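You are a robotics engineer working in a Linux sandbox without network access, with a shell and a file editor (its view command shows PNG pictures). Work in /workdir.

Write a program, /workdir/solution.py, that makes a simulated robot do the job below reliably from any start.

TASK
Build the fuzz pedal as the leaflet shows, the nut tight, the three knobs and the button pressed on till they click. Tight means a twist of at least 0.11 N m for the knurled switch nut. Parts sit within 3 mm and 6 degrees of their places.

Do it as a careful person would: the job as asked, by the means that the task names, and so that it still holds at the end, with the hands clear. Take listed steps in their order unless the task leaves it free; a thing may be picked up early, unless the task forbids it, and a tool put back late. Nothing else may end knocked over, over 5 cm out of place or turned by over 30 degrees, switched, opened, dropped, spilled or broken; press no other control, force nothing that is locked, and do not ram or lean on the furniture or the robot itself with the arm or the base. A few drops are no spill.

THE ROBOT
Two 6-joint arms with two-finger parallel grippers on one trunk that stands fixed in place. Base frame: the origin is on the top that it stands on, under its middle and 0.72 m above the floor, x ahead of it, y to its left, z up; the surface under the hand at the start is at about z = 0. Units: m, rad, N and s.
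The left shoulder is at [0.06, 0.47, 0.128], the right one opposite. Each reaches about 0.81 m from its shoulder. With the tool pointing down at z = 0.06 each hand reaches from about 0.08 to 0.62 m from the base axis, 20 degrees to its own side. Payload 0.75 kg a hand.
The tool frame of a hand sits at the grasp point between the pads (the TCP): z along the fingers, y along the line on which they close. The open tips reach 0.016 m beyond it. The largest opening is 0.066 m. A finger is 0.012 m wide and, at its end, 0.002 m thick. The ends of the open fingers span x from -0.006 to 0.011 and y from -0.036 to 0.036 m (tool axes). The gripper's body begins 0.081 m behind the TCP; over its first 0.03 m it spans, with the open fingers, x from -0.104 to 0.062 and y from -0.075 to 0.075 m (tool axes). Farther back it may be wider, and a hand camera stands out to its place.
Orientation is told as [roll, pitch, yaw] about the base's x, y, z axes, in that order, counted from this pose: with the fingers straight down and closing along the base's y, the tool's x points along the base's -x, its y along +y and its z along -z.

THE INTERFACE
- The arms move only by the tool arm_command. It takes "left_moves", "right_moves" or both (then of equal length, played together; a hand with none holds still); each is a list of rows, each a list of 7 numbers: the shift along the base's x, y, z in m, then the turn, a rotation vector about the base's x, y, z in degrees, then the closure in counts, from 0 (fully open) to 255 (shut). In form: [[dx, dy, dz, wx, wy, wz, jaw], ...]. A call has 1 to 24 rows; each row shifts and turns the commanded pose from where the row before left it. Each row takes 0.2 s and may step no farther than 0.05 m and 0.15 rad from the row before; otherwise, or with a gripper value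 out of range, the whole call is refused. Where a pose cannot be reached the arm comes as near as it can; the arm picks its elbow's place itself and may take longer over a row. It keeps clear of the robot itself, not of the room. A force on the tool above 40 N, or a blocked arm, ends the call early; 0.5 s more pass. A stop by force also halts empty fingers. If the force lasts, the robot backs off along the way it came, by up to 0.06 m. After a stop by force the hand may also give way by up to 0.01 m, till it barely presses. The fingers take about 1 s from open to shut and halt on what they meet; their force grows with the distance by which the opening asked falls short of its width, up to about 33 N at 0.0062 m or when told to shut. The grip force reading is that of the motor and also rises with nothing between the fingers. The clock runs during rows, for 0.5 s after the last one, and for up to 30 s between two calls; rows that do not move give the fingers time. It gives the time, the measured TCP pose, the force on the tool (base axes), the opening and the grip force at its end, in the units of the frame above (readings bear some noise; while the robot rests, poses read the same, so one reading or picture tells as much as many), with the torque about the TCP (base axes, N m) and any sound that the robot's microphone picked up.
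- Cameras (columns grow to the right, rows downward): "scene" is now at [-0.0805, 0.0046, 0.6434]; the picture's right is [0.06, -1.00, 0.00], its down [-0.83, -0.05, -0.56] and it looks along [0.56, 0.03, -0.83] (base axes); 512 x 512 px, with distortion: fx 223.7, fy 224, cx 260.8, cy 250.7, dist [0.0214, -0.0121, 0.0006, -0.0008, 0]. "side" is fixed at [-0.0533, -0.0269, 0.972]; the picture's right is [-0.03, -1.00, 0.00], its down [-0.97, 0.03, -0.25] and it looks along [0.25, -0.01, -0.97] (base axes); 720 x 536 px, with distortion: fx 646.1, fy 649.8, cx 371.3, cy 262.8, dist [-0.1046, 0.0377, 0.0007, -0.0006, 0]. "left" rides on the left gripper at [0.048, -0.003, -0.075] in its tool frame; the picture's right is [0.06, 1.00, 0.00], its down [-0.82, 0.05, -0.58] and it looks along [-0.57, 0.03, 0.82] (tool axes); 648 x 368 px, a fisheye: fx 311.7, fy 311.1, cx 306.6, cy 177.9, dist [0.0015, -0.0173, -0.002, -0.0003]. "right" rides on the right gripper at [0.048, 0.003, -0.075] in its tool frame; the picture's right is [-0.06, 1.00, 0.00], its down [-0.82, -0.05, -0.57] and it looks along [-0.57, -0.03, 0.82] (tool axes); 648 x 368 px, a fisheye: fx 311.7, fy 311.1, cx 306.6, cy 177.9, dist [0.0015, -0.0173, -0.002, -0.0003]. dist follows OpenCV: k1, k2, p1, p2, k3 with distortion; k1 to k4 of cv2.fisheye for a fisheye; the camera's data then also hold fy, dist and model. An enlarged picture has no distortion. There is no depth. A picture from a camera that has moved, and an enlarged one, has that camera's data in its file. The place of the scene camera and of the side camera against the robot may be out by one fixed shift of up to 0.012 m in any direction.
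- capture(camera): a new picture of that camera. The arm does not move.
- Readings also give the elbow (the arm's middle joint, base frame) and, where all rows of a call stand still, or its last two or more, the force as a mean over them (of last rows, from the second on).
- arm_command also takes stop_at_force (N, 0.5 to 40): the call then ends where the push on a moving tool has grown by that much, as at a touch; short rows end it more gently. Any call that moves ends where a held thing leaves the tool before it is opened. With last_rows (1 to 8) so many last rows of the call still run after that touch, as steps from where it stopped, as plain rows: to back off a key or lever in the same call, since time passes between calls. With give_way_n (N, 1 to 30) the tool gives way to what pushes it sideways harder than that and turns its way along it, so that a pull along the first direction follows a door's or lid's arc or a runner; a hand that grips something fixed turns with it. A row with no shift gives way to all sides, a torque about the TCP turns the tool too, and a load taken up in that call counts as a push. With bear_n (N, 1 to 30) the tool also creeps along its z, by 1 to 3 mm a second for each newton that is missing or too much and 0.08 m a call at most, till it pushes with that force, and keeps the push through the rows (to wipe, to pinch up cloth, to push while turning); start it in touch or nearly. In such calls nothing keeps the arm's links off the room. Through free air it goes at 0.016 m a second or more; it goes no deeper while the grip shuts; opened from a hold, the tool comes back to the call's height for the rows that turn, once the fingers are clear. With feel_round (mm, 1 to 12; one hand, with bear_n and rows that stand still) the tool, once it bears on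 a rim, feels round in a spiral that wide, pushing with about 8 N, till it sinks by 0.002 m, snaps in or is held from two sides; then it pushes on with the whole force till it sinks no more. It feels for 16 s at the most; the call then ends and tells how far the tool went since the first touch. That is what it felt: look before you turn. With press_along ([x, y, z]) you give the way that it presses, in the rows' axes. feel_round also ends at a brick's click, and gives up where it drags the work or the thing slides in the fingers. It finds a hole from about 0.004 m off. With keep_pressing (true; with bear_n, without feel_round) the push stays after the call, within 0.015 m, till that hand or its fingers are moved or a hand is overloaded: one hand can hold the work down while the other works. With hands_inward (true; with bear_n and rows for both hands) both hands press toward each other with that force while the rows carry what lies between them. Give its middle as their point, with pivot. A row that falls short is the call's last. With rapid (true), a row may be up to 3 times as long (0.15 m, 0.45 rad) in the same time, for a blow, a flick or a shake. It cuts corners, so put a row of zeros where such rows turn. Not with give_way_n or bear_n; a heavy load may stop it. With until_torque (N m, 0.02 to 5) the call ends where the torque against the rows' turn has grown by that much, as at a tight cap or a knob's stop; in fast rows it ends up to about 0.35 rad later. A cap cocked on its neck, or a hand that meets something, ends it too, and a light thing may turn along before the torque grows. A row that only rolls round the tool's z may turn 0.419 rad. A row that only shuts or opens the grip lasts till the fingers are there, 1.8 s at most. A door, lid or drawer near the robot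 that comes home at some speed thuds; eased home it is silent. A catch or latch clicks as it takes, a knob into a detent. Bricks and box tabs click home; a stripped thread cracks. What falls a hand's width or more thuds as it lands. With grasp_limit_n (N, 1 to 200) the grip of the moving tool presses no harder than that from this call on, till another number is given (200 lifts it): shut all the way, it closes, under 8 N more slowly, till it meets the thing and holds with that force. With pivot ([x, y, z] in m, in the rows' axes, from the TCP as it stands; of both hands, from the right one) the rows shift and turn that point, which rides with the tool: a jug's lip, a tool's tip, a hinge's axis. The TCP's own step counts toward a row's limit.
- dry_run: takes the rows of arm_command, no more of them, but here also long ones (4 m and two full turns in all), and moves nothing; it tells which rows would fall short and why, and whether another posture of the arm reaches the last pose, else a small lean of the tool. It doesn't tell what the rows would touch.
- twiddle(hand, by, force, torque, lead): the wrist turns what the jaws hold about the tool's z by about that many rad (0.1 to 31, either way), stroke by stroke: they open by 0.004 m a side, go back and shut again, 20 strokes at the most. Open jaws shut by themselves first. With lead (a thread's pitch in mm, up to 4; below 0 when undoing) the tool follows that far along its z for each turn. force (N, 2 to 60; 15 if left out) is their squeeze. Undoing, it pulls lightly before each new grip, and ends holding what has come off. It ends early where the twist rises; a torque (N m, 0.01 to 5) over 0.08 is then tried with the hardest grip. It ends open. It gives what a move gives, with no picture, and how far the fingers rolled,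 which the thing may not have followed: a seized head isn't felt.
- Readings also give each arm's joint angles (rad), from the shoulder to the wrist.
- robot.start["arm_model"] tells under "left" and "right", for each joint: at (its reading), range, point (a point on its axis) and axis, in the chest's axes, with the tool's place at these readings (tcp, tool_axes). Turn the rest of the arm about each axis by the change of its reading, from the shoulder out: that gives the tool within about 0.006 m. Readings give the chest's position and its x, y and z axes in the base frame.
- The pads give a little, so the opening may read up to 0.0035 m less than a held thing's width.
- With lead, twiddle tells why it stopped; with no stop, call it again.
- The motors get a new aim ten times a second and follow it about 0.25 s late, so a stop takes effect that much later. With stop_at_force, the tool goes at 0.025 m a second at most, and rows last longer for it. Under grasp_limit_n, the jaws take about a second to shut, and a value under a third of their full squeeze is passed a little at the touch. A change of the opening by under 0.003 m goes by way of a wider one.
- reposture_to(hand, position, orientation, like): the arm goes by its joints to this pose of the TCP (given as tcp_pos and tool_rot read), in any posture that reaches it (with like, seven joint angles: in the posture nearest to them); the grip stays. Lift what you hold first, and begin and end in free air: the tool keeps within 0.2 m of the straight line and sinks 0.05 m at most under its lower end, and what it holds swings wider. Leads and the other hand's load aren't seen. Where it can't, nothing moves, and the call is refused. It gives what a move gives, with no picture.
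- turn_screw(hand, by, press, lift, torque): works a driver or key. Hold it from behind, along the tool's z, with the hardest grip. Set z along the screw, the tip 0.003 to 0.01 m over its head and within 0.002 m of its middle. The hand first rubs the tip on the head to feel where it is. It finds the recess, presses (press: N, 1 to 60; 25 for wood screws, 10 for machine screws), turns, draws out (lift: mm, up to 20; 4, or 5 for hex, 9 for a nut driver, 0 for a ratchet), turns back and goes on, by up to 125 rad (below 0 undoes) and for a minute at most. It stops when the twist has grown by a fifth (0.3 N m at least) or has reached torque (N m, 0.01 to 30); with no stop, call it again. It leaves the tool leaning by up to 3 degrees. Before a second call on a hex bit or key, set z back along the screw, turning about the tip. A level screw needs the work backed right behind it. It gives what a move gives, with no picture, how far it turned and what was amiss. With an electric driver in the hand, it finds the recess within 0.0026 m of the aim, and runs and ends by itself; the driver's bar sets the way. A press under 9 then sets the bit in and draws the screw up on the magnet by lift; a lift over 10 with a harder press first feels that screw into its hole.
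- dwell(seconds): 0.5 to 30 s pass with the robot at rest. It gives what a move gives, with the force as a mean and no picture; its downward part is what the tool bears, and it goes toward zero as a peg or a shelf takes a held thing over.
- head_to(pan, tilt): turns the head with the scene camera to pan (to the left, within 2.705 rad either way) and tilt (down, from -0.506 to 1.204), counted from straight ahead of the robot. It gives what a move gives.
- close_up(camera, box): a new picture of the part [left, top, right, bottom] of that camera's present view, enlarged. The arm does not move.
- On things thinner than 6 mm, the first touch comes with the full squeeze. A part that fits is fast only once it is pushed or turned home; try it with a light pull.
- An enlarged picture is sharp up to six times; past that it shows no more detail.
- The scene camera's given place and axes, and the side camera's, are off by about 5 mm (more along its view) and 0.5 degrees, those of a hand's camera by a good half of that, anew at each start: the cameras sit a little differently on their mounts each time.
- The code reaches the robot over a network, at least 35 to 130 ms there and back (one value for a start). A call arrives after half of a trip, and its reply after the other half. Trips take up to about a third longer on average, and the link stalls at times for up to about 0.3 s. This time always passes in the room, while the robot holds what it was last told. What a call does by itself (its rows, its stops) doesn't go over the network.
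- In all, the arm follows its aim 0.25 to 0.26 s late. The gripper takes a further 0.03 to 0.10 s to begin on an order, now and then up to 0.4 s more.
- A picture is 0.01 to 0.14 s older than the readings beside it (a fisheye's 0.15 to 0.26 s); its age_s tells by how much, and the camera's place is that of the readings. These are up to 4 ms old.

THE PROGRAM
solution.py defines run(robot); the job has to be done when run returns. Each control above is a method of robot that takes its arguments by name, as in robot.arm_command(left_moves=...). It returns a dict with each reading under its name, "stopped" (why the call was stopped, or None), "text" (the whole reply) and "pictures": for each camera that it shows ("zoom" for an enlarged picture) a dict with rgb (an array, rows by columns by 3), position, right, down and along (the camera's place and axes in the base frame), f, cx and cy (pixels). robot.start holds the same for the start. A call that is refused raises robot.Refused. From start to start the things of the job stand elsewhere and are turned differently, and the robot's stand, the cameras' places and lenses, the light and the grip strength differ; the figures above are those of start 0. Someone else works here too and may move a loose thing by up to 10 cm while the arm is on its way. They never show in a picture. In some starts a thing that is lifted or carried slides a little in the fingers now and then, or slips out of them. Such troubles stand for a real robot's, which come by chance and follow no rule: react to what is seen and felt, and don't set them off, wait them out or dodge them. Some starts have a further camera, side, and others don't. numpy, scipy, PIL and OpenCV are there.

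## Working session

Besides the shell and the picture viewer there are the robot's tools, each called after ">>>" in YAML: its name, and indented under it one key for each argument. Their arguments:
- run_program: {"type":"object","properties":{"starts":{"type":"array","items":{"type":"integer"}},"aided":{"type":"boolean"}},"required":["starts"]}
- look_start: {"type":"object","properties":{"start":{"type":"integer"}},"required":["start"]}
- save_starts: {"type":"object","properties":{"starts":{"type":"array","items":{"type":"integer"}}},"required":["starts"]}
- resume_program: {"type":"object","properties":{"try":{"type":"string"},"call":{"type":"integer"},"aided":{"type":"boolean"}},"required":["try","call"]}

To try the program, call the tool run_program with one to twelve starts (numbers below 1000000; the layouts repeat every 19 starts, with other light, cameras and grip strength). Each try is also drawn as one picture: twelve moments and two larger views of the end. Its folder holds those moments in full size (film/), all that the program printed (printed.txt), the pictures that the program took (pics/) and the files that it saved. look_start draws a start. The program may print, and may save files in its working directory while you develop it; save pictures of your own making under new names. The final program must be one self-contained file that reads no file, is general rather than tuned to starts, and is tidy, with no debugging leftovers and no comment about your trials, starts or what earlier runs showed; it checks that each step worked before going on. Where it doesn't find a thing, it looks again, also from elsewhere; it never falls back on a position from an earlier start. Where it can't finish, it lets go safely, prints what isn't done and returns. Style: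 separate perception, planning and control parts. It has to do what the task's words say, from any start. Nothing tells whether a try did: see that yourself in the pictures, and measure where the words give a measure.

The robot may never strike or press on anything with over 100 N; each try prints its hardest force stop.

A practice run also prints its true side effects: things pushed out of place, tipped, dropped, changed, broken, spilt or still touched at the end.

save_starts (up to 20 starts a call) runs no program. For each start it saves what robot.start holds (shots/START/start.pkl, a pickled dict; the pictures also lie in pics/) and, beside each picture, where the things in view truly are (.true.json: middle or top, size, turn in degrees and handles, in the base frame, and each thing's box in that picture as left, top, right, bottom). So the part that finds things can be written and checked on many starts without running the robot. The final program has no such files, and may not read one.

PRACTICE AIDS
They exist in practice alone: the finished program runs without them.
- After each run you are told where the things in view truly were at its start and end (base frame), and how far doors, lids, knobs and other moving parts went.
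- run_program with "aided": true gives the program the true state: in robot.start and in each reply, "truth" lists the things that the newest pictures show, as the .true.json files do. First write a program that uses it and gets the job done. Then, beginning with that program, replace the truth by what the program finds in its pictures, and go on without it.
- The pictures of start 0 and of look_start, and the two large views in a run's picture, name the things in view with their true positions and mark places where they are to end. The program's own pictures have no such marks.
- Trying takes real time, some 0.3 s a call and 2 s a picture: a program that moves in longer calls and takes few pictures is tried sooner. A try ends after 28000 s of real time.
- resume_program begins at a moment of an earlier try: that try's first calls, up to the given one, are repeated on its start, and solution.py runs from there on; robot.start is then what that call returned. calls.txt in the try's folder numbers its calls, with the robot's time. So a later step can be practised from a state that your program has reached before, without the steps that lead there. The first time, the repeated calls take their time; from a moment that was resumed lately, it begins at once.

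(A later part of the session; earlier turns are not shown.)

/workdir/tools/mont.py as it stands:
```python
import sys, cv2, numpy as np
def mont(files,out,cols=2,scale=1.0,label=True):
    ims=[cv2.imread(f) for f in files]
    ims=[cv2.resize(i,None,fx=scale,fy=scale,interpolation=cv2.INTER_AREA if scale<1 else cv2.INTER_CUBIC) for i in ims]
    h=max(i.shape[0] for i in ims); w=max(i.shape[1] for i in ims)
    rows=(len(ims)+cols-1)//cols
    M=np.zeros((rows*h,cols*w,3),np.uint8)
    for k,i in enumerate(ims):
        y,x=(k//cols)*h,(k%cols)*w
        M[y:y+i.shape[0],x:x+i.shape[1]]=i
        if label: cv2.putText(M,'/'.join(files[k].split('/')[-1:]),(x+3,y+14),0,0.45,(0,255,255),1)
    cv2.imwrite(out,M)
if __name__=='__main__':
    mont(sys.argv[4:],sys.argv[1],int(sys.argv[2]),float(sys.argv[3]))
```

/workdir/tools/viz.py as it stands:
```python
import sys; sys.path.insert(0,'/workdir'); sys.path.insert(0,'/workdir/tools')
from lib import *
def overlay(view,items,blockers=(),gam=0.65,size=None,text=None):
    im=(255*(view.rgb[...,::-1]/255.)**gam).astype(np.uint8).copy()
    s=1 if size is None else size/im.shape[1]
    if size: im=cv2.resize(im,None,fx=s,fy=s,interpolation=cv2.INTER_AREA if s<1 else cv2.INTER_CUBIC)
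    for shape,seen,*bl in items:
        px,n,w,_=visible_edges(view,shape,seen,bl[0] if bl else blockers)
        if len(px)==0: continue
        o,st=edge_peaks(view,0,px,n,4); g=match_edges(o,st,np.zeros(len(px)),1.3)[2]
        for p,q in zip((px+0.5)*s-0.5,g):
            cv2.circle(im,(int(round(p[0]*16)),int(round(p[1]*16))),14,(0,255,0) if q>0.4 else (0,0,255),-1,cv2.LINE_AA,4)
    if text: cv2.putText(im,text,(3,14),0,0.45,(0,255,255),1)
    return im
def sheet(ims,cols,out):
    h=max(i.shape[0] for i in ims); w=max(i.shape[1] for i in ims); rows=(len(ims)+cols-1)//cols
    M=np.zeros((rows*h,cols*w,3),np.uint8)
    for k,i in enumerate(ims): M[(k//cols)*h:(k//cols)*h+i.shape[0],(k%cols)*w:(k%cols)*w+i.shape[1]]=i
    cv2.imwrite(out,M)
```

```bash
cd /workdir && cat src/40_survey.py; cat tools/harness.py tools/lg.sh tools/off.py tools/ed.py; ls runs | tail -30
```

```text
# ======================================================================================
# Perception: the table as the scene camera sees it
# ======================================================================================

# Redness, blueness and brightness against the green mat (logarithms), and how much each may differ.
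COLOURS = {
    "mat": ((0, 0, -0.2), (0.06, 0.06, 0.6)),
    "tray": ((0.05, 0.19, 0), (0.04, 0.045, 0.3)),
    "base": ((0.15, 0.1, 0.15), (0.06, 0.045, 0.7)),
    "battery": ((0.22, -0.8, 0.35), (0.14, 0.4, 0.4)),
    "board": ((-0.37, -0.26, -0.7), (0.19, 0.17, 0.9)),
    "shell": ((0.68, -0.7, 0), (0.17, 0.25, 0.5)),
    "washer": ((0.11, 0.11, 0.5), (0.07, 0.06, 0.35)),
    "nut": ((0.14, 0.075, 0), (0.1, 0.045, 0.6)),
    "red": ((1.15, 0, -0.8), (0.3, 0.15, 0.6)),
    "cream": ((0.15, -0.04, 0.4), (0.08, 0.06, 0.3)),
    "blue": ((-0.22, 0.55, -0.3), (0.15, 0.15, 0.4)),
    "button": ((0.56, 0.8, -0.9), (0.15, 0.15, 0.8)),
}
LARGE = ("shell", "base", "board", "battery")
SMALL = ("button", "red", "blue", "washer", "cream", "nut")
PALE = ("base", "washer", "cream")
FEET = ("left foot", "right foot", "post's foot")


def tones(light):
    return np.stack([light[..., 0] - light[..., 1], light[..., 2] - light[..., 1], light[..., 1]], -1)


class TableMap:
    """Pictures laid flat on the table, in colours relative to the mat; rows run along x, columns along y."""

    CELL, LOW, SIZE, HEIGHT = 1.0 * MM, np.array([-0.07, -0.5]), (640, 1040), 8 * MM

    def __init__(self, views, camera):
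        self.views, self.camera = views, camera
        cells = self.place(np.indices(self.SIZE).reshape(2, -1).T)
        in_camera = apply(inverse(camera), cells)
        light, inset = np.zeros((*self.SIZE, 3), np.float32), np.zeros(self.SIZE)
        for view in views:
            pixels = view.project(in_camera).reshape(*self.SIZE, 2).astype(np.float32)
            depth = np.minimum(pixels, view.size - 1 - pixels).min(2)
            colours = cv2.remap(np.log(view.rgb.astype(np.float32) + 10), pixels, None, cv2.INTER_LINEAR)
            light[depth > inset], inset = colours[depth > inset], np.maximum(inset, depth)
        self.known = inset > 0
        light = cv2.GaussianBlur(light, (0, 0), 0.8)
        self.colour = self.against_mat(light)
        self.white = np.median((self.colour - tones(light))[self.known], 0)
        self.glaring = light.max(2) > np.log(190)

    def place(self, cells):
        cells = np.atleast_2d(cells)
        return np.c_[self.LOW + cells * self.CELL, np.full(len(cells), self.HEIGHT)]

    def cells(self, points):
        """Where points above the table show in the map."""
        eye = self.camera[:3, 3]
        flat = eye[:2] + (points[:, :2] - eye[:2]) * (eye[2] - self.HEIGHT) / (eye[2] - points[:, 2:])
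        return (flat - self.LOW) / self.CELL

    def against_mat(self, light):
        """Redness, blueness and brightness (as logarithms) less those of the mat nearby."""
        colour = tones(light)
        coarse, known = colour[::4, ::4], self.known[::4, ::4]
        greenness = -coarse[..., :2].sum(2)
        usual = np.median(coarse[known & (greenness > np.percentile(greenness[known], 50))], 0)
        mat = np.broadcast_to(usual, coarse.shape)
        for tolerance, reach in (((0.07, 0.07, 0.6), 20), ((0.045, 0.045, 0.35), 12)):
            weight = cv2.erode((known & np.all(np.abs(coarse - mat) < tolerance, 2)).astype(np.float32), np.ones((3, 3)))
            mat = ((cv2.GaussianBlur(coarse * weight[..., None], (0, 0), reach) + 1e-3 * mat)
                   / (cv2.GaussianBlur(weight, (0, 0), reach)[..., None] + 1e-3))
        return colour - cv2.resize(mat.astype(np.float32), self.SIZE[::-1])

    def likeness(self, name, leeway=1):
        """How well each cell suits a thing's colour; a pale thing that glares may be bleached to white."""
        usual, tolerance = np.float32(COLOURS[name])
        error = (self.colour - usual) / tolerance
        if name in PALE:
            bleach = (self.white - usual) / tolerance * np.float32([1, 1, 0])
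            error -= (self.glaring * np.clip(error @ bleach / (bleach @ bleach + 1e-6), 0, 1))[..., None] * bleach
        like = self.known * np.exp(-0.25 * ((error / leeway) ** 2).sum(2) ** 2)
        return like if leeway == 1 else like * (1 - self.likeness("mat")) * (1 - self.likeness("tray"))

    def covered(self, shape, frame, rim=2):
        """The cells in which a thing shows, with a rim of so many cells."""
        mask = np.zeros(self.SIZE, np.uint8)
        for corners in shape.pieces:
            cells = self.cells(np.minimum(apply(frame, corners), (1, 1, 0.3)))
            cv2.fillConvexPoly(mask, cv2.convexHull(np.int32(cells[:, ::-1])), 1)
        return cv2.dilate(mask, np.ones((2 * rim + 1,) * 2)) > 0

    def spots(self, name, free, leeway):
        """The likeliest places of a part, by colour and size, in the free cells: (likeness, point)."""
        like = self.likeness(name, leeway) * free
        size = np.ptp(PARTS[name].shape.corners(), axis=0)[:2].min() / self.CELL
        if name in LARGE:
            response = cv2.GaussianBlur(like, (0, 0), 0.3 * size)
        else:
            radius = np.hypot(*np.mgrid[-22:23, -22:23]) / (size / 2)
            body = (radius < 1) & (radius > 0.6 * (name in RINGS))
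            rest = ~body & (np.abs(radius - 1.2) > 0.2) & (radius < 1.8)
            response = cv2.filter2D(like, -1, np.float32(body / body.sum() - rest / rest.sum()))
        peaks = np.argwhere((response == cv2.dilate(response, np.ones((25, 25)))) & (response > 0.08) & free)
        strengths = response[tuple(peaks.T)]
        return [(strengths[k], self.place(peaks[k])[0]) for k in np.argsort(-strengths)[:4]]

    def trays(self):
        """The middle, turn and size (mm) of each grey tray."""
        grey = cv2.morphologyEx(np.uint8(self.likeness("tray") > 0.4), cv2.MORPH_OPEN, np.ones((7, 7)))
        for outline in cv2.findContours(grey, cv2.RETR_EXTERNAL, cv2.CHAIN_APPROX_SIMPLE)[0]:
            if cv2.contourArea(outline) > 5000:
                middle, size, turn = cv2.minAreaRect(outline[:, 0, ::-1].copy())
                yield self.place(np.array(middle))[0], turn * DEG, np.array(size) + 8

    def back_edge(self):
        """How far ahead the mat is free: up to the leaflets, or else as far as the map goes."""
        share = (self.likeness("mat") > 0.3)[:, 480:900].mean(1)
        covered = np.flatnonzero((share < 0.12) & (np.arange(len(share)) > 380))
        return self.place(np.array([covered[0] if len(covered) else len(share), 520]))[0]

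    def view_of(self, point):
        """The picture that has the point farthest from its border."""
        seen = apply(inverse(self.camera), [point])
        return max(self.views, key=lambda view: np.minimum(view.project(seen), view.size - view.project(seen)).min())

    def raised(self, point, height):
        """The place at this height that shows where a point of the map's plane does."""
        eye = self.camera[:3, 3]
        return eye + (point - eye) * (eye[2] - height) / (eye[2] - point[2])


class Survey:
    """Finds things on the table, mainly with the scene camera, and enters them in the belief."""

    NAME = "scene camera"

    def __init__(self, robot, belief):
        self.robot, self.belief = robot, belief
        robot.head_to(pan=0.0, tilt=1.1)
        self.whole = View(robot.capture(camera="scene")["pictures"]["scene"])
        belief.place(self.NAME, None, self.whole.frame, spread(8 * MM, 0.5 * DEG))
        self.back = np.inf
        self.mistaken = []      # (name, place) of finds that a closer look did not bear out
        self.rough = set()      # the parts that no hand's camera has seen yet

    def picture(self, points):
        """An enlarged picture that takes in these points."""
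        pixels = self.whole.project(apply(inverse(self.whole.frame), points))
        box = np.clip([pixels.min(0), pixels.max(0)], 0, self.whole.size - 1)
        return View(self.robot.close_up(camera="scene", box=[int(edge) for edge in box.ravel()])["pictures"]["zoom"])

    def table_map(self):
        views = [self.picture([(x, y + side, 0) for x in xs for side in (-0.17, 0.17)])
                 for xs in ((-0.06, 0.3), (0.22, 0.6)) for y in (-0.33, -0.1, 0.13, 0.36)]
        return TableMap(views, self.belief.pose(self.NAME))

    def enter(self, name, shape, frame, covariance, camera, height_doubt):
        """Enter a thing as seen from a camera, whose errors it shares; its distance follows from its height."""
        seen = inverse(self.belief.pose(camera)) @ frame
        sight = np.r_[unit(seen[:3, :3].T @ seen[:3, 3]), 0, 0, 0]
        self.belief.shapes[name] = shape
        self.belief.place(name, camera, seen, covariance + 0.1 ** 2 * np.outer(sight, sight))
        self.belief.attach(name, None)
        upward = np.r_[frame[2, :3], 0, 0, 0]
        self.belief.observe(name, None, frame, np.outer(upward, upward) / height_doubt ** 2)

    def furnish(self, table):
        """Enter what stays where it is: the trays, the leaflets and the microphone."""
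        close = spread(1 * MM, 0.01 * DEG)
        for k, (middle, turn, size) in enumerate(table.trays()):
            self.enter(f"tray {k}", tray_shape(*size), pose(middle * (1, 1, 0), rot(turn * EZ)), close, self.NAME, 1 * MM)
        edge = table.raised(table.back_edge(), 0.0)
        self.enter("leaflets", leaflet_shape(), pose(edge), close, self.NAME, 1 * MM)
        self.back = edge[0]
        self.enter("microphone", pillar((38, 212, 350), (35, 350, 480)), pose(self.microphone()), close, self.NAME, 1 * MM)

    def microphone(self):
        """The spot under the microphone that hangs in front of the leaflets."""
        view = self.picture([(self.back + x, y, z) for x in (-0.1, 0) for y in (-0.35, 0.35) for z in (0.15, 0.4)])
        camera, shape = self.belief.pose(self.NAME), microphone_shape()
        tried = [slide(view, shape, inverse(camera) @ pose((self.back - 0.03, y, 0)), 0.035 * view.f / 0.6, 0)
                 for y in np.arange(-0.32, 0.33, 0.04)]
        return apply(camera @ max(tried, key=lambda entry: entry[0])[1], shape.middle()) * (1, 1, 0)

    def floor_under(self, table, point, name):
        """The height of what a part lies on if it shows at this point of the map: mat, tray or shell."""
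        heights = np.arange(40, 0, -1) * MM
        sight = np.array([table.raised(point, height) for height in heights])
        inside = [shape.distance(apply(inverse(self.belief.pose(other)), sight)) < 0.5 * MM
                  for other, shape in self.belief.shapes.items()
                  if other.startswith("tray") or (other == "shell" and name in SMALL)]
        return max([0.0, *heights[np.any(inside, 0)]]) if inside else 0.0

    def free_cells(self, table, name, taken):
        """Where the map can show this part rather than one of the things named or a wrong find."""
        free = np.ones(table.SIZE, bool)
        for other in (*FEET, "leaflets", *taken):
            if other != name and other in self.belief.shapes:
                rim = 16 if other in FEET and name in SMALL else 2
                free &= ~table.covered(self.belief.shapes[other], self.belief.pose(other), rim)
        for other, place in self.mistaken:
            if other == name:
                free &= ~table.covered(pillar((14, 0, 10)), pose(place))
        return free

    def fit_at(self, table, name, point):
        """The best fit of a part's edges at a spot of the map, however it is turned there."""
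        shape, view, back = plain_shape(name), table.view_of(point), inverse(table.camera)
        floor = self.floor_under(table, point, name) * (0.5 if name in LARGE else 2 if name == "washer" else 1)
        shows_at = {"base": 5 * MM, "board": 5 * MM}.get(name, 1.5 * shape.middle()[2])
        frame = pose(table.raised(point, floor + shows_at) * (1, 1, 0) + floor * EZ)
        tilt = {"base": 0.5, "shell": 4}.get(name, 7)
        covariance = spread(3 * MM, np.array([tilt, tilt, 3]) * DEG)
        if name in LARGE:
            candidates = [back @ turned for turned in spun(frame, range(0, 360, 8))]
            fit = best_of(view, shape, candidates, 0.3 * np.ptp(shape.corners(), axis=0).max(), covariance)
        else:
            fit = locate(view, shape, [back @ frame], covariance, keep=1)
        found = table.camera @ fit.seen if name in LARGE or fit.score > 0.5 else frame
        return fit.score, pose(table.raised(found[:3, 3], floor), found[:3, :3])

    def find(self, table, name, taken, leeway=1):
        """The pose at which the map shows a part, or None."""
        spots = table.spots(name, self.free_cells(table, name, taken), leeway)
        best = (0.6, None)
        for strength, point in spots:
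            if strength > 0.5 * spots[0][0] or name in SMALL:
                score, frame = self.fit_at(table, name, point)
                raised = name == "washer" and frame[2, 3] > 0       # a flat washer is laid out where fingers can take it
                merit = score + strength * (1 + raised) if name in SMALL else 1.5 * score + 0.3 * strength
                best = max(best, (merit, frame), key=lambda entry: entry[0])
        return best[1]

    def update(self, table, camera=NAME):
        """Enter the loose parts and the pedal wherever they are not yet known to be."""
        belief = self.belief
        pedal = belief.riders("base")
        placed = [name for name in belief.shapes if belief.parent[name] in ("base", *HANDS)]
        for name in (*LARGE, *SMALL):
            shows = "shell" if name == "base" and "shell" in pedal else name
            if name in placed:
                continue
            taken = [other for other in (LARGE if name in LARGE else PARTS)
                     if not (name == "base" and other in ("base", *pedal)) and belief.parent.get(other) not in HANDS]
            frame = self.find(table, shows, taken)
            if frame is None and name not in belief.shapes:
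                frame = self.find(table, shows, [other for other in taken if other not in LARGE])
            if frame is None and name not in belief.shapes:
                frame = self.find(table, shows, taken, leeway=2.5)
            if frame is not None:
                if name == "base":
                    frame = levelled(frame if shows == name else frame @ inverse(belief.local[shows]))
                if name not in belief.shapes or np.hypot(*(belief.pose(name) - frame)[:2, 3]) > 0.015:
                    tilt = 1 if name == "base" else 8
                    self.enter(name, plain_shape(name), frame, spread(3.5 * MM, np.array([tilt, tilt, 4]) * DEG), camera, 4 * MM)
                    self.rough.add(name)


"""Dev-only: logging, overlays, checkpoints."""
import sys, os, pickle, time, traceback; sys.path.insert(0,'/workdir'); sys.path.insert(0,'/workdir/tools')
import lib
from lib import *
from viz import overlay
np.set_printoptions(linewidth=200,suppress=True,precision=2)
TRUE={'base':'pedal base','battery':'block battery','board':'circuit board','shell':'pedal shell','washer':'nylon washer','nut':'knurled switch nut','button':'footswitch button','red':'red pedal knob','cream':'cream pedal knob','blue':'blue pedal knob'}
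LOG=open('log.txt','w'); os.makedirs('ov',exist_ok=True)
def log(*a): print(f'[{P.n}]',*a,file=LOG,flush=True)
class Proxy:
    n=0; truth={}; t=0
    def bind(s,robot): s.r=robot; s.start=robot.start; s.Refused=robot.Refused; s.note(robot.start); return s
    def note(s,r):
        s.t=r.get('t',s.t)
        for t in r.get('truth') or []:
            if isinstance(t,dict): s.truth[t['name']]=t
    def __getattr__(s,k):
        if k.startswith('__') or k in('r','start','Refused'): raise AttributeError(k)
        def call(**kw):
            r=getattr(s.r,k)(**kw); s.n+=1; s.note(r)
            if k not in('close_up','capture'):
                h=kw.get('hand') or ('left' if 'left_moves' in kw else 'right'); rows=kw.get(h+'_moves')
                o={a:b for a,b in kw.items() if not a.endswith('moves')}
                extra=[l for l in r['text'].split('\n') if l.strip() and not l.startswith(('t:','left_','right_','chest','head pan','left joints','right joints'))]
                log(f"t={r['t']:.0f}",k if k!='arm_command' else '',h[0],len(rows or ()),(np.sum(rows,0)[:3]*1000).round(1) if rows else '',o or '','p',(np.array(r[h+'_tcp_pos'])*1000).round(1),'F',r[h+'_force'],'Tz',r[h+'_torque'][2],'w',round(r[h+'_gripper_width']*1000,1),r[h+'_finger_force'],r['stopped'] or '',' | '.join(extra)[:400])
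            return r
        return call
    def __reduce__(s): return (getP,())
P=Proxy()
def getP(): return P
def mmdeg(e): return np.r_[e[:3]/MM,e[3:]/DEG].round(1)
_fit=HandCamera.fit; _look=HandCamera.look; ITEMS=[]
def fit(self,view,name,*a,**k):
    t=time.time(); prior=self.belief.pose(name,self.name); sd=np.sqrt(np.diag(self.belief.doubt(name,self.name))); bl=self.blockers(name); f=_fit(self,view,name,*a,**k)
    log('   fit',name,f'{f.score:.2f} {f.support:.0f} chi {self.surprise(name,f):.0f} f{view.f:.0f}','innov',mmdeg(offset(prior,f.seen)),'sd',mmdeg(sd),f'{time.time()-t:.1f}s')
    if ITEMS and ITEMS[0][0] is not view: ITEMS.clear()
    ITEMS.append((view,self.belief.shapes[name],f.seen,bl,f'{name} {f.score:.2f}'))
    cv2.imwrite(f'ov/{P.n:03d}.jpg',overlay(view,[i[1:4] for i in ITEMS],text=f'{P.n} '+' '.join(i[4] for i in ITEMS)))
    return f
HandCamera.fit=fit
_cg=lib.choose_grasp
def cg(belief,name,*a,**k):
    t=time.time(); g=_cg(belief,name,*a,**k)
    log("   grasp",name,None if g is None else (g.hand,f"cost {g.cost:.1f} open {g.opening:.0f} z in part",g.tool[:3,2].round(2),"cam side",(belief.pose(name)@g.tool)[:2,0].round(1)),f"{time.time()-t:.1f}s"); return g
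lib.choose_grasp=cg
MOVES=[]; _send=Arm.send
def send(self,aims,still=0,sense=np.zeros(6),**o):
    rec=dict(h=self.hand,q0=self.angles.copy(),a0=self.aim.copy(),aims=np.array(aims),still=still,o=o,load=self.load,sag=self.friction.sag.copy(),drag=self.friction.drag.copy(),n=P.n)
    try: return _send(self,aims,still,sense,**o)
    finally:
        rec.update(q1=self.angles.copy(),F=self.force,T=self.torque,push=self.push,stop=self.reply['stopped']); pickle.dump(rec,MOVEF); MOVEF.flush()
        if self.push>2: log(f'   push {self.push:.1f}')
MOVEF=open('moves.pkl','wb'); Arm.send=send
def checkpoint(job,tag,extra=None):
    st=P.start; P.start=None
    pickle.dump((job,extra,P.n),open(f'cp_{tag}.pkl','wb')); P.start=st; log('== checkpoint',tag); print('cp',tag,P.n)
def restore(run,tag):
    job,extra,P.n=pickle.load(open(f'/workdir/runs/{run}/cp_{tag}.pkl','rb')); return job,extra
def true_pose(name):
    t=P.truth[TRUE[name]]; T=pose(t['centre'],rot(EZ*t['yaw']*DEG)); return T@pose([-.001*(name=='battery'),0,-t['size'][2]/2]),t['tilt']
def fake_survey(job,names=None):
    P.head_to(pan=0.0,tilt=1.1); P.capture(camera='scene'); B=job.belief; rng=np.random.default_rng(0)
    for n in names or PARTS:
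        if TRUE[n] not in P.truth: print('no truth',n); continue
        T,tilt=true_pose(n); B.shapes[n]=PARTS[n].shape; B.place(n,None,T,spread(3*MM,np.array([1+tilt,1+tilt,3])*DEG))
    if names: return
    ex=spread(.1*MM,.01*DEG)
    for n,k,sh in(('knob tray','knob board',tray_shape(170,130)),('case tray','case board',tray_shape(200,180))):
        t=P.truth[k]; B.shapes[n]=sh; B.place(n,None,pose([*t['centre'][:2],0],rot(EZ*t['yaw']*DEG)),ex)
    B.shapes['mic']=pillar((33,215,350),(28,350,470)); B.place('mic',None,pose([*P.truth['boom microphone']['centre'][:2],0]),ex)
    B.shapes['leaflets']=leaflet_shape(); B.place('leaflets',None,pose([P.truth['pedal leaflet']['centre'][0]-.1,0,0]),ex)
def rel(job,n):
    B=job.belief; return mmdeg(offset(B.pose('base')@seat_of(n),B.pose(n)))
def true_rel(n):
    return mmdeg(offset(true_pose('base')[0]@seat_of(n),true_pose(n)[0])),true_pose(n)[1],P.truth[TRUE[n]]['foot_top_z']
def calib(job):
    B=job.belief
    for h in HANDS: log('   calib',h,'bias',(B.local[h+' bias']*1000).round(),'flange',mmdeg(offset(pose(),B.local[h])),'sd',mmdeg(np.sqrt(np.diag(B.covariance[B.block[h],B.block[h]]))),'cam',(B.local[h+' camera'][:3,3]*1000).round(1))
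# ---- tracing of the job
def trace(cls,*names):
    for n in names:
        def mk(n,f):
            def g(self,*a,**k):
                log('>>',n,*[x for x in a if isinstance(x,str)]); r=f(self,*a,**k)
                if isinstance(r,(bool,np.bool_,float)): log('<<',n,r if isinstance(r,(bool,np.bool_)) else round(r*1000,2))
                return r
            return g
        setattr(cls,n,mk(n,getattr(cls,n)))
trace(Job,'pick','deliver','set_down','insert','press_home','screw_nut','take_nut','tighten','recover','search','prepare_base')
trace(HandCamera,'recognise','has_colour','find_among')
def wrapm(cls,n):
    def deco(h):
        f=getattr(cls,n); setattr(cls,n,lambda self,*a,**k:h(f,self,*a,**k))
    return deco
def tr(n):
    try: e,t,z=true_rel(n); return f'true {e} tilt {t}'
    except KeyError: return ''
@wrapm(Job,'lower')
def _(f,s,frame,lowest):
    n=s.arm.load; log('   lower from',mmdeg(offset(frame,s.belief.pose(n)))); r=f(s,frame,lowest); log('   lower to' if r else '   lower to HELD',round(lowest*1000,1),mmdeg(offset(frame,s.belief.pose(n)))); return r
@wrapm(Job,'line_up')
def _(f,s,n,seat,h,tol):
    r=f(s,n,seat,h,tol); log('   lined up',n,r,mmdeg(offset(seat(),s.belief.pose(n))),tr(n)); return r
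@wrapm(Job,'tighten')
def _(f,s):
    r=f(s); log('== seat idle',round(s.arm.idle_twist,2),'bear',s.bearing,tr('nut')); return r
@wrapm(HandCamera,'turn_of')
def _(f,s,n):
    r=f(s,n); log('   turn of',n,round(r/DEG,1)); return r
@wrapm(Job,'check_seat')
def _(f,s,n,clicked):
    try: f(s,n,clicked)
    finally: log('== seat',n,'clicked',clicked,mmdeg(offset(s.seat(n),s.belief.pose(n))),tr(n),n in s.done)
@wrapm(Job,'advance')
def _(f,s,n):
    st=P.start; P.start=None; pickle.dump((s,None,P.n),open(f'cp_{P.n}.pkl','wb')); P.start=st; log('== step',n,f't={P.t:.0f}')
    try: f(s,n)
    except Exception as e: log('!! trouble',repr(e)); raise
@wrapm(HandCamera,'any_way_round')
def _(f,s,view,n):
    t=time.time(); r=f(s,view,n); log('   any way',n,f'{r.score:.2f} tilt {tilt_of(s.belief.pose(s.name)@r.seen)/DEG:.0f} {time.time()-t:.1f}s')
    cv2.imwrite(f'ov/{P.n:03d}w.jpg',overlay(view,[(s.belief.shapes[n],r.seen,s.blockers(n))],text=f'{P.n} any {n} {r.score:.2f}')); return r
_pt=lib.pointer_turn
def pt(*a): r=_pt(*a); log('   pointer',np.round(r,2)); return r
lib.pointer_turn=pt
@wrapm(Survey,'update')
def _(f,s,table,*a):
    pickle.dump(([(v.rgb,v.f,v.centre,v.frame) for v in table.views],table.camera),open(f'map_{P.n}.pkl','wb'))
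    t=time.time(); f(s,table,*a); B=s.belief
    im=np.clip(np.exp(table.colour[...,2:]+np.dstack([table.colour[...,1],0*table.colour[...,0],table.colour[...,0]]))*100,0,255).astype(np.uint8)*table.known[...,None]
    im=np.ascontiguousarray(im[::-1,::-1]); out=[]
    for n in PARTS:
        if n in B.shapes:
            m=apply(B.pose(n),B.shapes[n].middle()); c=table.cells(m[None])[0]; cv2.putText(im,n,(int(1039-c[1]),int(639-c[0])),0,.45,(0,255,255),1)
            if TRUE[n] in P.truth: out.append(f"{n} {((m-P.truth[TRUE[n]]['centre'])*1000).round().astype(int)}")
        else: out.append(n+' MISSING')
    cv2.imwrite(f'ov/{P.n:03d}map.jpg',im); log('   survey',*out,f'{time.time()-t:.1f}s')
_print=print
SAID=[]
class Abort(BaseException): pass
def lprint(*a):
    a=[str(x).replace('; the commanded pose is now the measured one','').replace('; trying again','') for x in a]
    _print(f'[{P.n}]',*a); log('PRINT',*a); SAID.append(a[0][:40])
    if SAID.count(SAID[-1])>=4 or len(SAID)>14 or P.n>1100: raise Abort
lib.print=lprint
def patch(job):
    job.__dict__.setdefault('bearing',16)
    for a in job.arms.values(): a.__dict__.setdefault('idle_twist',.1)
def dev_run(robot,resume=None):
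    P.bind(robot); t=time.time()
    try:
        if resume:
            job,_=restore(*resume); patch(job); job.work(); job.let_go(); print(job.remaining())
        else: lib.run(P)
    except Abort: print('dev abort')
    except Exception: print(traceback.format_exc()[-900:]); log(traceback.format_exc())
    print(f'calls {P.n} t {P.t:.0f} real {time.time()-t:.0f}')
#!/bin/bash
# lg.sh run [from to] : events only, or full log between calls
d=$(ls -d /workdir/runs/$1* | head -1)
if [ -z "$2" ]; then grep -E "== seat|PRINT|!!|any way|<< (take_nut|tighten)|lower to|grasp |>> (set_down|press_home|search)|pointer" $d/log.txt | cut -c1-170 | head -${N:-70}
else awk -v a=$2 -v b=$3 '{n=substr($1,2,length($1)-2)+0; if(n>=a&&n<=b)print}' $d/log.txt | sed -E 's/ +/ /g; s/\[ /[/g; s/ \]/]/g' | cut -c1-${W:-170}; fi
"""Offline access to checkpoints."""
import sys,os,tempfile; sys.path.insert(0,'/workdir/tools'); os.chdir(tempfile.mkdtemp())
from harness import *
import glob
def cp(run,n):
    run=os.path.basename(glob.glob(f'/workdir/runs/{run}*')[0]); return restore(run,n)[0]
def sub(p,*pairs):
    p='/workdir/'+p; s=open(p).read()
    for a,b in pairs:
        assert a in s,(p,a[:60]); s=s.replace(a,b)
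    open(p,'w').write(s)
def between(p,a,b,new):
    p='/workdir/'+p; s=open(p).read(); i=s.index(a); j=s.index(b,i) if b else len(s); open(p,'w').write(s[:i]+new+s[j:])
021_start13
021_start14
021_start15
021_start16
021_start17
021_start4
021_start5
021_start6
021_start9
022_start7
023_start7
024_start7
025_start7
026_start7
027_start7
028_start4
028_start7
029_start7
030_start1
030_start3
030_start4
030_start6
031_start0
031_start1
031_start2
031_start3
031_start4
031_start5
031_start8
031_start9
```

```bash
cd /workdir && W=150 tools/lg.sh 031_start9 440 501 | grep -v survey | head -70; ls runs/031_start9/ov | tail -22
```

```text
[440] fit shell 0.87 68 chi 1 f503 innov [-2.8 -0.5 0.1 0.2 0.5 -2.1] sd [4.3 4.2 4.1 2. 2. 8.] 0.3s
[440] turn of shell 2.1
[441] t=602 l 5 [-0. -0. -0.] {'bear_n': 16, 'keep_pressing': True} p [247.7 -1.7 52.2] F [-8.4, 14.8, 16.7] Tz 0.33 w 18.7 32.7 
[441] push 10.3
[442] fit shell 0.85 86 chi 1 f415 innov [-3.1 -0.5 -0. 0.2 0.8 -2.6] sd [4.3 4.2 4.1 2. 2. 8.] 0.5s
[442] turn of shell 2.6
[443] t=604 l 5 [-0. -0. -0.] {'bear_n': 16, 'keep_pressing': True} p [248.9 -1.7 52.] F [-3.9, 2.9, 21.7] Tz 0.37 w 18.8 33.4 
[443] push 15.9
[444] fit shell 0.83 94 chi 1 f409 innov [-4.1 -0.8 0.1 0.5 -0. -3.3] sd [4.3 4.2 4.1 2. 2. 8.] 0.4s
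[444] turn of shell 3.3
[445] t=606 l 5 [-0. -0. -0.] {'bear_n': 16, 'keep_pressing': True} p [249.7 -1.2 51.7] F [-3.6, 7.9, 20.4] Tz 0.4 w 18.9 33.4 
[445] push 14.2
[446] t=607 l 3 [0. 0. 0.] {'bear_n': 2} p [249.9 -1.2 51.7] F [-4.8, 11.1, 1.7] Tz 0.18 w 18.9 33.0 
[447] t=608 l 1 [0. 0. 0.] p [252.1 0.8 50.] F [-5.6, 12.9, 2.5] Tz 0.07 w 29.7 0.1 
[448] t=610 l 3 [2.9 0.2 8.9] p [252.5 2.7 50.9] F [-3.3, 8.6, -3.4] Tz -0.01 w 29.8 0.4 
[448] << tighten True
[448] == seat idle 0.06 bear 16 true [0.3 0.2 0.5 0. 0. 79.] tilt 0
[449] t=612 l 8 [-1.2 0.6 40.1] p [253. 3.5 80.9] F [0.2, -2.1, -6.7] Tz -0.05 w 29.7 0.1 
[450] fit shell 0.88 150 chi 23 f505 innov [-5.3 -0.8 0.1 0.4 -0.1 -3.8] sd [2. 1.8 1.1 0.3 0.3 1.1] 0.2s
[451] fit switch 0.75 29 chi 2 f1731 innov [-0.1 0.4 0.5 0.3 0.1 0.] sd [1.3 0.5 0.5 0.2 0.2 1.8] 0.1s
[451] == step red t=612
[451] >> pick red
[451] grasp red None 10.2s
[452] t=627 l 17 [23.4 445.2 109.8] p [276.2 443.4 207.2] F [0.6, -0.6, -5.8] Tz 0.01 w 29.7 0.1 
[453] t=631 r 17 [-64.6 393.7 -110.1] p [208.1 -56.5 85.8] F [-3.4, -10.2, -1.4] Tz 0.01 w 65.6 0.1 
[453] >> recognise red
[454] fit red 0.00 0 chi 0 f1573 innov [0. 0. 0. 0. 0. 0.] sd [5. 4.4 4.2 8. 8. 4.] 0.0s
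[455] any way red 0.00 tilt 0 0.1s
[455] << recognise False
[455] !! trouble Trouble('the red knob is not where it was seen')
[455] PRINT the red knob is not where it was seen
[455] >> recover
[456] t=632 r 1 [0. 0. 0.] {'grasp_limit_n': 200} p [208.1 -56.4 85.8] F [-3.3, -9.4, -0.8] Tz 0.04 w 65.6 0.0 
[457] t=633 r 1 [0. 0. 0.] p [208.1 -56.3 85.9] F [-3.0, -8.8, -0.6] Tz 0.04 w 65.6 0.1 
[458] t=636 r 9 [1.6 -0.5 57.7] p [208. -55.3 133.6] F [0.3, 3.5, -7.4] Tz 0.02 w 65.6 0.0 
[459] t=640 r 17 [61.3 -393. 61.8] p [267.9 -445.3 206.1] F [0.7, 0.9, -5.9] Tz -0.04 w 65.6 0.0 
[467] == step red t=640
[467] >> pick red
[467] grasp red ('right', 'cost 20.2 open 31 z in part', array([-0.17, 0.3 , -0.94]), 'cam side', array([-0.5, 0.8])) 9.3s
[468] t=656 r 15 [-32.9 349.3 -123.7] p [236. -102.3 83.1] F [-4.6, -8.1, -0.1] Tz 0.17 w 31.1 0.2 
[468] >> recognise red
[469] fit red 0.84 70 chi 2 f1461 innov [3.2 1.5 -5. 0.4 -0.2 -0.] sd [5.1 4.4 4.2 8. 8. 4.] 0.9s
[469] >> has_colour red
[469] << has_colour False
[469] << recognise False
[469] !! trouble Trouble('the red knob is not where it was seen')
[469] PRINT the red knob is not where it was seen
[469] >> recover
[470] t=658 r 1 [0. 0. 0.] {'grasp_limit_n': 200} p [236.2 -102. 83.2] F [-4.4, -6.4, 0.8] Tz 0.17 w 31.1 0.0 
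[471] t=659 r 1 [0. 0. 0.] p [236.2 -101.9 83.2] F [0.0, 1.0, -0.7] Tz 0.05 w 38.8 0.0 
[472] t=662 r 9 [1.1 -0.9 57.5] p [237. -99.9 130.7] F [1.3, 2.5, -6.7] Tz -0.08 w 38.8 0.0 
[473] t=665 r 14 [31.3 -344. 64.6] p [270.2 -442.6 204.] F [2.7, 2.1, -4.1] Tz -0.05 w 38.8 0.0 
[481] == step red t=665
[481] >> pick red
[481] grasp red ('left', 'cost 3.1 open 31 z in part', array([0.15, -0.09, -0.98]), 'cam side', array([-0.9, 0.5])) 2.5s
[482] t=674 r 3 [-0.6 -0.6 -10.5] p [270.5 -444.9 199.2] F [0.9, -1.5, 0.9] Tz 0.04 w 38.8 0.1 
[483] t=676 l 11 [55.8 -218.8 -108.8] p [330.1 231. 98.9] F [-6.3, 6.5, -0.2] Tz 0.07 w 30.9 0.0 
[483] >> recognise red
[484] fit red 0.27 28 chi 25 f1362 innov [-13.5 1.1 7.9 17.1 30. 0.1] sd [5.7 4.7 4.1 8. 8. 4.] 0.4s
[485] any way red 0.44 tilt 93 1.5s
[485] << recognise False
[485] !! trouble Trouble('the red knob is not where it was seen')
[485] PRINT the red knob is not where it was seen
[485] >> recover
[486] t=680 l 1 [0. 0. 0.] {'grasp_limit_n': 200} p [330.5 229.8 99.1] F [-6.2, 5.3, 0.1] Tz 0.05 w 30.9 0.1 
[487] t=681 l 1 [0. 0. 0.] p [330.7 229.1 99.3] F [-3.1, 3.4, -0.3] Tz 0.05 w 38.6 0.0 
[488] t=683 l 9 [0.1 0.8 58.8] p [332.6 228.1 150.3] F [0.6, -1.0, -6.7] Tz -0.07 w 38.6 0.3 
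[489] t=686 l 11 [-59.7 218. 45.2] p [275.4 442.7 207.4] F [8.9, -1.0, 3.0] Tz -0.02 w 38.6 0.0 
[497] == step red t=686
[497] >> pick red
415.jpg
417.jpg
427.jpg
428.jpg
429.jpg
430.jpg
438.jpg
440.jpg
442.jpg
444.jpg
450.jpg
451.jpg
454.jpg
455w.jpg
467map.jpg
469.jpg
481map.jpg
484.jpg
485w.jpg
497map.jpg
500.jpg
501w.jpg
```

```bash
cd /workdir && python3 tools/mont.py v/m.jpg 3 0.6 runs/031_start9/ov/{454,469,450}.jpg; python3 -c "
import cv2
a=cv2.imread('runs/031_start9/ov/467map.jpg'); print(a.shape); cv2.imwrite('v/a.jpg',a[200:600,250:800])"; grep survey runs/031_start9/log.txt | cut -c1-300; grep -n "red" runs/031_start9/*.txt | grep -v log.txt | head
```

```text
(640, 1040, 3)
[17]    survey base [2 0 0] battery [ 4  3 -5] board [2 0 0] shell [ 6  3 -5] washer [ 2 -2  0] nut [ 2 -2  0] red [ 1 -2  0] cream [ 2 -4  0] blue [ 2 -3  0] button [ 2 -2 -1] 9.9s
[302]    survey base [ 3 -2  0] battery [ 3 -3 -3] board [ 3 -2 -1] shell [ 2 -1 -1] washer [ 0 -2  0] nut [ 2  0 -1] red [-10   8   0] cream [ 2 -4  0] blue [ 1 -2  0] button [ 0 -1 -1] 1.4s
[467]    survey base [2 2 0] battery [ 4  0 -3] board [ 2  3 -1] shell [ 2  1 -1] washer [2 4 0] nut [ 2  2 -1] red [ 0 -1  5] cream [ 3 -2  0] blue [ 2 -1  0] button [ 0  1 -1] 1.8s
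[481]    survey base [2 2 0] battery [ 4  0 -3] board [ 2  3 -1] shell [ 2  1 -1] washer [2 4 0] nut [ 2  2 -1] red [117 291   8] cream [ 3 -2  0] blue [ 2 -1  0] button [ 0  1 -1] 2.0s
[497]    survey base [2 2 0] battery [ 4  0 -3] board [ 2  3 -1] shell [ 2  1 -1] washer [2 4 0] nut [ 2  2 -1] red [ 42 -11   8] cream [ 3 -2  0] blue [ 2 -1  0] button [ 0  1 -1] 1.7s
runs/031_start9/printed.txt:2:[455] the red knob is not where it was seen
runs/031_start9/printed.txt:3:[469] the red knob is not where it was seen
runs/031_start9/printed.txt:4:[485] the red knob is not where it was seen
runs/031_start9/printed.txt:5:[501] the red knob is not where it was seen
```

View /workdir/v/m.jpg

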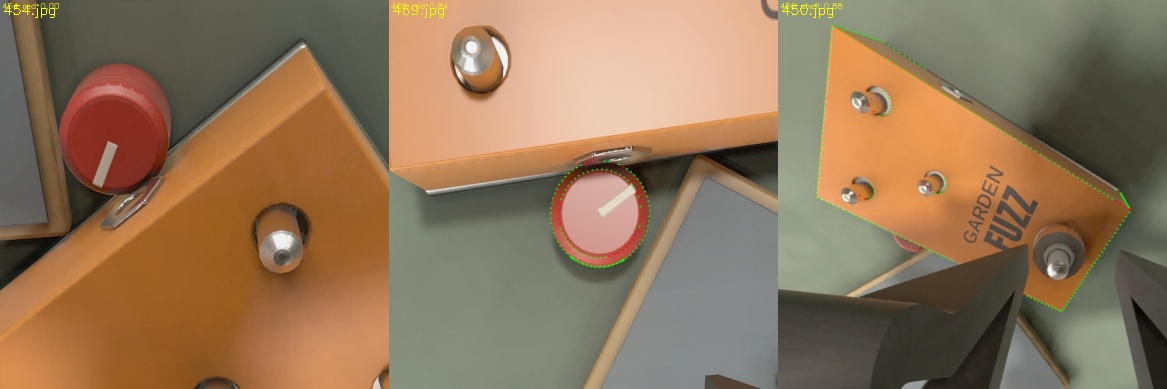

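View /workdir/v/a.jpg

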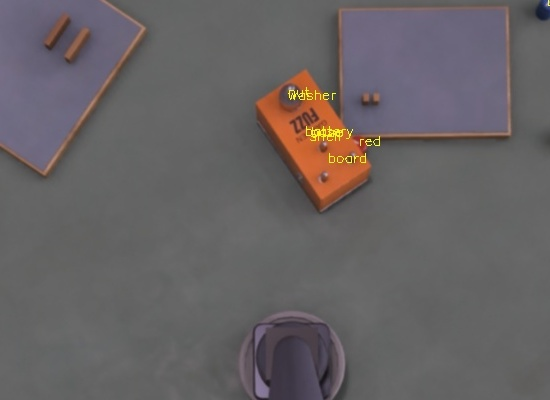

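```bash
cd /workdir && cat > tools/t_sag.py <<'E'
import sys,pickle,glob,numpy as np
np.set_printoptions(linewidth=200,suppress=True,precision=1)
def load(run):
    f=open(glob.glob(f'/workdir/runs/{run}*')[0]+'/moves.pkl','rb'); out=[]
    while True:
        try: out.append(pickle.load(f))
        except EOFError: return out
if __name__=='__main__':
    a,b=int(sys.argv[2]),int(sys.argv[3])
    for r in load(sys.argv[1]):
        if a<=r['n']<=b:
            aim=r['aims'][-1] if len(r['aims']) else r['a0']
            print(r['n']+1,r['h'][0],''.join(k[0] for k in r['o']).ljust(3),'dq',((r['q1']-r['q0'])*1e3)[:5].round().astype(int),'lead',((aim-r['q1'])*1e3)[:5].round().astype(int),'sag',(r['sag']*1e3)[:5].round().astype(int),'drag',(r['drag']*1e3)[:3].round().astype(int))
E
python3 tools/t_sag.py 031_start1 325 400 | head -50; W=130 tools/lg.sh 031_start1 340 372 | grep -v -e fit -e push
```

```text
329 l     dq [-19  -4   6  -9  26] lead [  6 -35  19 -24  -7] sag [  0 -12  18 -22   0] drag [3 8 5]
330 l     dq [  9  -1 -14   1   0] lead [ 13 -42  21 -23 -17] sag [  9 -20  16 -22  -8] drag [3 8 5]
331 l     dq [  1 -12  16  -1 -12] lead [  9 -35  18 -24 -10] sag [  9 -26  20 -23 -12] drag [3 8 4]
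332 l     dq [-1 -1  0  1  0] lead [  6 -26   5 -25  -1] sag [  9 -26  18 -23 -10] drag [3 8 4]
333 l     dq [ 0 -1 -6 -2 10] lead [  9 -25   9 -26  -9] sag [  9 -26  15 -25  -8] drag [3 8 4]
334 l g   dq [-2  1 -2  1  0] lead [ 11 -26  12 -27  -9] sag [  9 -22  15 -25  -9] drag [3 8 4]
335 l b   dq [ 11  -3  25 -23 -43] lead [  0 -23 -13  -4  34] sag [  9 -22  15 -25  -9] drag [3 8 4]
336 l g   dq [  0  -2   5   2 -12] lead [ 0  2 -5 -2 12] sag [0 0 0 0 0] drag [3 8 4]
337 l     dq [ -7  13 -12  23  14] lead [  7 -12   6 -25  -3] sag [0 0 0 0 0] drag [3 8 4]
341 l     dq [-13   0 -23   0  29] lead [  6  -3  -8 -29   5] sag [  4  -4   2 -24  -1] drag [3 8 4]
342 l     dq [ 4 -1 -4 -5  6] lead [ 13  -1  -8 -26   4] sag [  7  -4  -1 -25   1] drag [3 8 5]
343 l     dq [ 3  1 -2 -2  0] lead [ 11   5  -7 -22   5] sag [  8  -4  -2 -25   2] drag [3 8 5]
344 l g   dq [ 0  3 -4 -1  2] lead [ 11   2  -4 -21   3] sag [  8  -3  -2 -23   2] drag [3 8 5]
345 l b   dq [ 12   5  11 -23 -18] lead [ -1  -3 -14   2  21] sag [  8  -3  -2 -23   2] drag [3 8 5]
346 l g   dq [  6  -2   3   5 -12] lead [-6  2 -3 -5 12] sag [0 0 0 0 0] drag [3 8 5]
347 l     dq [ -4  17 -22  20  19] lead [ -2 -15  19 -25  -6] sag [0 0 0 0 0] drag [3 8 5]
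351 l     dq [-20 -11  20  -3  14] lead [  2 -24  10 -23  -1] sag [  0  -7  15 -24  -4] drag [3 8 5]
352 l     dq [  2   1 -22   2  21] lead [ 11 -13   1 -21  -4] sag [  5 -12  10 -22  -4] drag [3 8 5]
353 l     dq [ 2  0 -3  1  0] lead [ 10 -15   1 -24  -6] sag [  6 -16   8 -23  -5] drag [3 7 5]
354 l g   dq [ 1  1 -2 -4  2] lead [  9 -16   3 -20  -8] sag [  7 -16   7 -24  -5] drag [3 7 5]
355 l b   dq [ 11  -4  24 -23 -41] lead [ -2 -13 -21   3  33] sag [  7 -16   7 -24  -5] drag [3 7 5]
356 l g   dq [  7   0   1   5 -10] lead [-7  0 -1 -5 10] sag [0 0 0 0 0] drag [3 7 5]
357 l     dq [ -3  15 -19  23  12] lead [ -3 -15  18 -28  -2] sag [0 0 0 0 0] drag [3 7 5]
361 l     dq [-25 -10  19  -3  18] lead [  7 -24  13 -27  -2] sag [  0  -8  13 -26   0] drag [3 7 5]
362 l     dq [ 10   0 -29  -1  24] lead [  9 -13  12 -24  -9] sag [  5 -13  10 -26  -2] drag [3 7 5]
363 l     dq [ 1  2 -3  0  2] lead [  9 -15  26 -22 -20] sag [  6 -13  13 -26  -6] drag [3 7 5]
364 l     dq [ 0 -2  6  0 -3] lead [  5 -15  22 -21 -18] sag [  6 -17  19 -25 -12] drag [3 6 4]
365 l     dq [  0   0   6   2 -11] lead [  6 -14  19 -22 -14] sag [  6 -14  19 -24 -13] drag [3 6 4]
366 l     dq [-1  0  1  0  0] lead [  6 -14  18 -22 -13] sag [  6 -14  18 -24 -13] drag [3 6 4]
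367 l bk  dq [  1  -2  13   0 -28] lead [  5 -11   4 -23  15] sag [  6 -14  18 -24 -13] drag [3 6 4]
368 l bk  dq [  1  -1   4   2 -10] lead [-1  1 -4 -2 10] sag [0 0 0 0 0] drag [3 6 4]
369 l bk  dq [ 0  1 -1  2  1] lead [ 0 -1  1 -2 -1] sag [0 0 0 0 0] drag [3 6 4]
370 l bk  dq [ 1 -1  2 -1 -3] lead [-1  1 -2  1  3] sag [0 0 0 0 0] drag [3 6 4]
371 l bk  dq [0 0 1 0 1] lead [ 0  0 -1  0 -1] sag [0 0 0 0 0] drag [3 6 4]
372 l bk  dq [ 0  1 -1 -1  1] lead [ 0 -1  1  1 -1] sag [0 0 0 0 0] drag [3 6 4]
373 l bk  dq [ 0  0  1  0 -1] lead [ 0  0 -1  0  1] sag [0 0 0 0 0] drag [3 6 4]
374 l bk  dq [ 0 -1  2  0 -2] lead [ 0  1 -2  0  2] sag [0 0 0 0 0] drag [3 6 4]
375 l bk  dq [-1 -1  2 -1 -2] lead [ 1  1 -2  1  2] sag [0 0 0 0 0] drag [3 6 4]
376 l bk  dq [-1  0  0  1 -2] lead [ 1  0  0 -1  2] sag [0 0 0 0 0] drag [3 6 4]
377 l bk  dq [-1 -3  5  0 -6] lead [ 1  3 -5  0  6] sag [0 0 0 0 0] drag [3 6 4]
378 l bk  dq [ 0 -1  0 -3 -3] lead [0 1 0 3 3] sag [0 0 0 0 0] drag [3 6 4]
379 l bk  dq [ 0  0  1 -3 -3] lead [ 0  0 -1  3  3] sag [0 0 0 0 0] drag [3 6 4]
380 l bk  dq [ 1  0  0 -4 -4] lead [-1  0  0  4  4] sag [0 0 0 0 0] drag [3 6 4]
381 l b   dq [-1  3 -5  1  8] lead [ 1 -3  5 -1 -8] sag [0 0 0 0 0] drag [3 6 4]
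382 l     dq [ 5  3  1 -2 10] lead [ -5  -3  -1   2 -10] sag [0 0 0 0 0] drag [3 6 4]
383 l     dq [ 0  1 -1 -1 16] lead [ 0 -9 -7  1 -6] sag [0 0 0 0 0] drag [3 6 4]
384 l     dq [  7  -8  14  -6 -20] lead [ -7  -2 -20   7  14] sag [ 0 -4 -3  3 -8] drag [3 6 4]
388 l     dq [ -7   3 -19  10  21] lead [-13   7 -34  12  23] sag [ -4  -4 -17   6  12] drag [3 6 4]
389 l     dq [ -2  11 -19   1  18] lead [-14   0 -24  13  12] sag [ -7   1 -24   8  17] drag [3 6 4]
390 l     dq [ -2   1 -16   3  10] lead [-13  -3 -18  11  12] sag [ -9  -2 -22  10  14] drag [3 6 4]
[341] t=441 l 5 [7.8 0.9 6.6] p [302.7 5.2 62.3] F [-6.9, 10.4, -2.9] Tz 0.04 w 30.4 0.0 
[342] t=442 l 3 [-4.3 -2.2 0.9] p [301.7 4.9 63.7] F [-6.4, 11.0, -2.8] Tz 0.02 w 30.4 0.1 
[343] t=444 l 3 [-1.1 -0.2 -3.9] p [300.7 3.8 63.7] F [-4.0, 6.7, 1.4] Tz 0.01 w 30.4 0.0 
[343] << take_nut 2.12
[344] t=445 l 1 [0. 0. 0.] {'grasp_limit_n': 15} p [301. 3.6 63.1] F [-2.5, 5.3, 3.1] Tz 0.01 w 20.2 12.3 
[345] t=449 l 14 [0. -0. 0.] {'bear_n': 3} p [299.5 2.6 57.4] F [4.9, -8.0, 9.0] Tz 0.01 w 19.9 14.9 
[346] t=450 l 1 [0. 0. 0.] {'grasp_limit_n': 200} p [296.5 -0.9 57.6] F [-3.1, 1.9, 1.5] Tz 0.01 w 30.1 0.0 
[346] >> take_nut
[347] t=453 l 14 [-0. 0. -0.] p [295.7 -2.8 55.3] F [9.0, -17.5, 4.9] Tz -0.04 w 31.4 2.4 
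[351] t=455 l 5 [5.2 9.2 7.1] p [302. 9.2 55.4] F [3.2, -7.7, -2.7] Tz 0.06 w 30.3 0.2 
[352] t=457 l 5 [-4. -6.7 2.7] p [301.6 6.9 61.2] F [-4.5, 9.9, -3.1] Tz -0.02 w 30.3 0.1 
[353] t=458 l 3 [0.3 -1.6 2.8] p [300.9 5.5 62.4] F [-3.2, 7.1, -2.0] Tz -0.04 w 30.3 0.0 
[353] << take_nut 1.53
[354] t=460 l 1 [0. 0. 0.] {'grasp_limit_n': 15} p [301. 5.4 62.6] F [-4.0, 8.1, 0.5] Tz 0.08 w 19.3 13.1 
[355] t=463 l 14 [0. -0. 0.] {'bear_n': 3} p [300.7 3.4 57.4] F [0.7, -2.4, 5.4] Tz -0.07 w 19.5 12.5 
[356] t=464 l 1 [0. 0. 0.] {'grasp_limit_n': 200} p [297.6 -0.2 57.5] F [1.9, -4.6, 3.5] Tz -0.02 w 30.4 0.0 
[356] >> take_nut
[357] t=467 l 14 [-0. 0. -0.] p [296.1 -3.1 55.4] F [7.9, -18.0, 4.7] Tz -0.03 w 31.2 2.0 
[361] t=470 l 5 [4.9 10.4 6.2] p [305. 11.5 55.3] F [7.0, -11.7, -2.0] Tz 0.06 w 30.6 0.1 
[362] t=471 l 5 [-3.9 -7.1 3.3] p [302.2 6.4 63.6] F [-5.5, 11.0, -3.5] Tz 0.04 w 30.6 0.0 
[363] t=472 l 3 [-1.2 1.1 -3.5] p [302. 6. 63.5] F [3.1, -6.1, 3.3] Tz -0.01 w 30.6 0.1 
[364] t=474 l 3 [1.3 0.8 0.5] p [301.5 6.8 62.7] F [4.0, -7.4, 1.4] Tz 0.02 w 30.6 0.1 
[365] t=475 l 3 [0. -0.3 -1.2] p [301.4 6.3 61.1] F [3.5, -8.7, 2.2] Tz -0.05 w 30.6 0.0 
[365] << take_nut 0.79
[365] >> tighten
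[366] t=476 l 1 [0. 0. 0.] p [301.7 6.6 61.1] F [0.7, -2.6, -1.0] Tz -0.04 w 19.6 33.2 
[367] t=478 l 8 [0. 0. 0.] {'bear_n': 16, 'keep_pressing': True} p [302.1 4.4 58.6] F [-1.5, 3.2, 18.0] Tz -0.06 w 19.0 33.2 
[368] t=480 l 5 [0. 0. -0.] {'bear_n': 16, 'keep_pressing': True} p [301.8 3.4 57.7] F [-3.6, 4.9, 18.5] Tz 0.0 w 19.0 32.7 
[369] t=481 l 5 [0. 0. -0.] {'bear_n': 16, 'keep_pressing': True} p [301.5 3.2 57.6] F [0.0, -0.5, 21.3] Tz 0.05 w 19.0 33.1 
[370] t=483 l 5 [0. 0. -0.] {'bear_n': 16, 'keep_pressing': True} p [301.3 3.1 57.5] F [-0.7, 2.1, 20.0] Tz 0.06 w 19.0 32.8 
[371] t=484 l 5 [0. 0. -0.] {'bear_n': 16, 'keep_pressing': True} p [301.1 3.4 57.3] F [-1.9, 4.9, 18.2] Tz 0.07 w 19.0 33.3 
[372] t=486 l 5 [0. 0. -0.] {'bear_n': 16, 'keep_pressing': True} p [301.2 3.5 57.2] F [-1.3, 3.5, 19.5] Tz 0.12 w 19.0 33.7 
```

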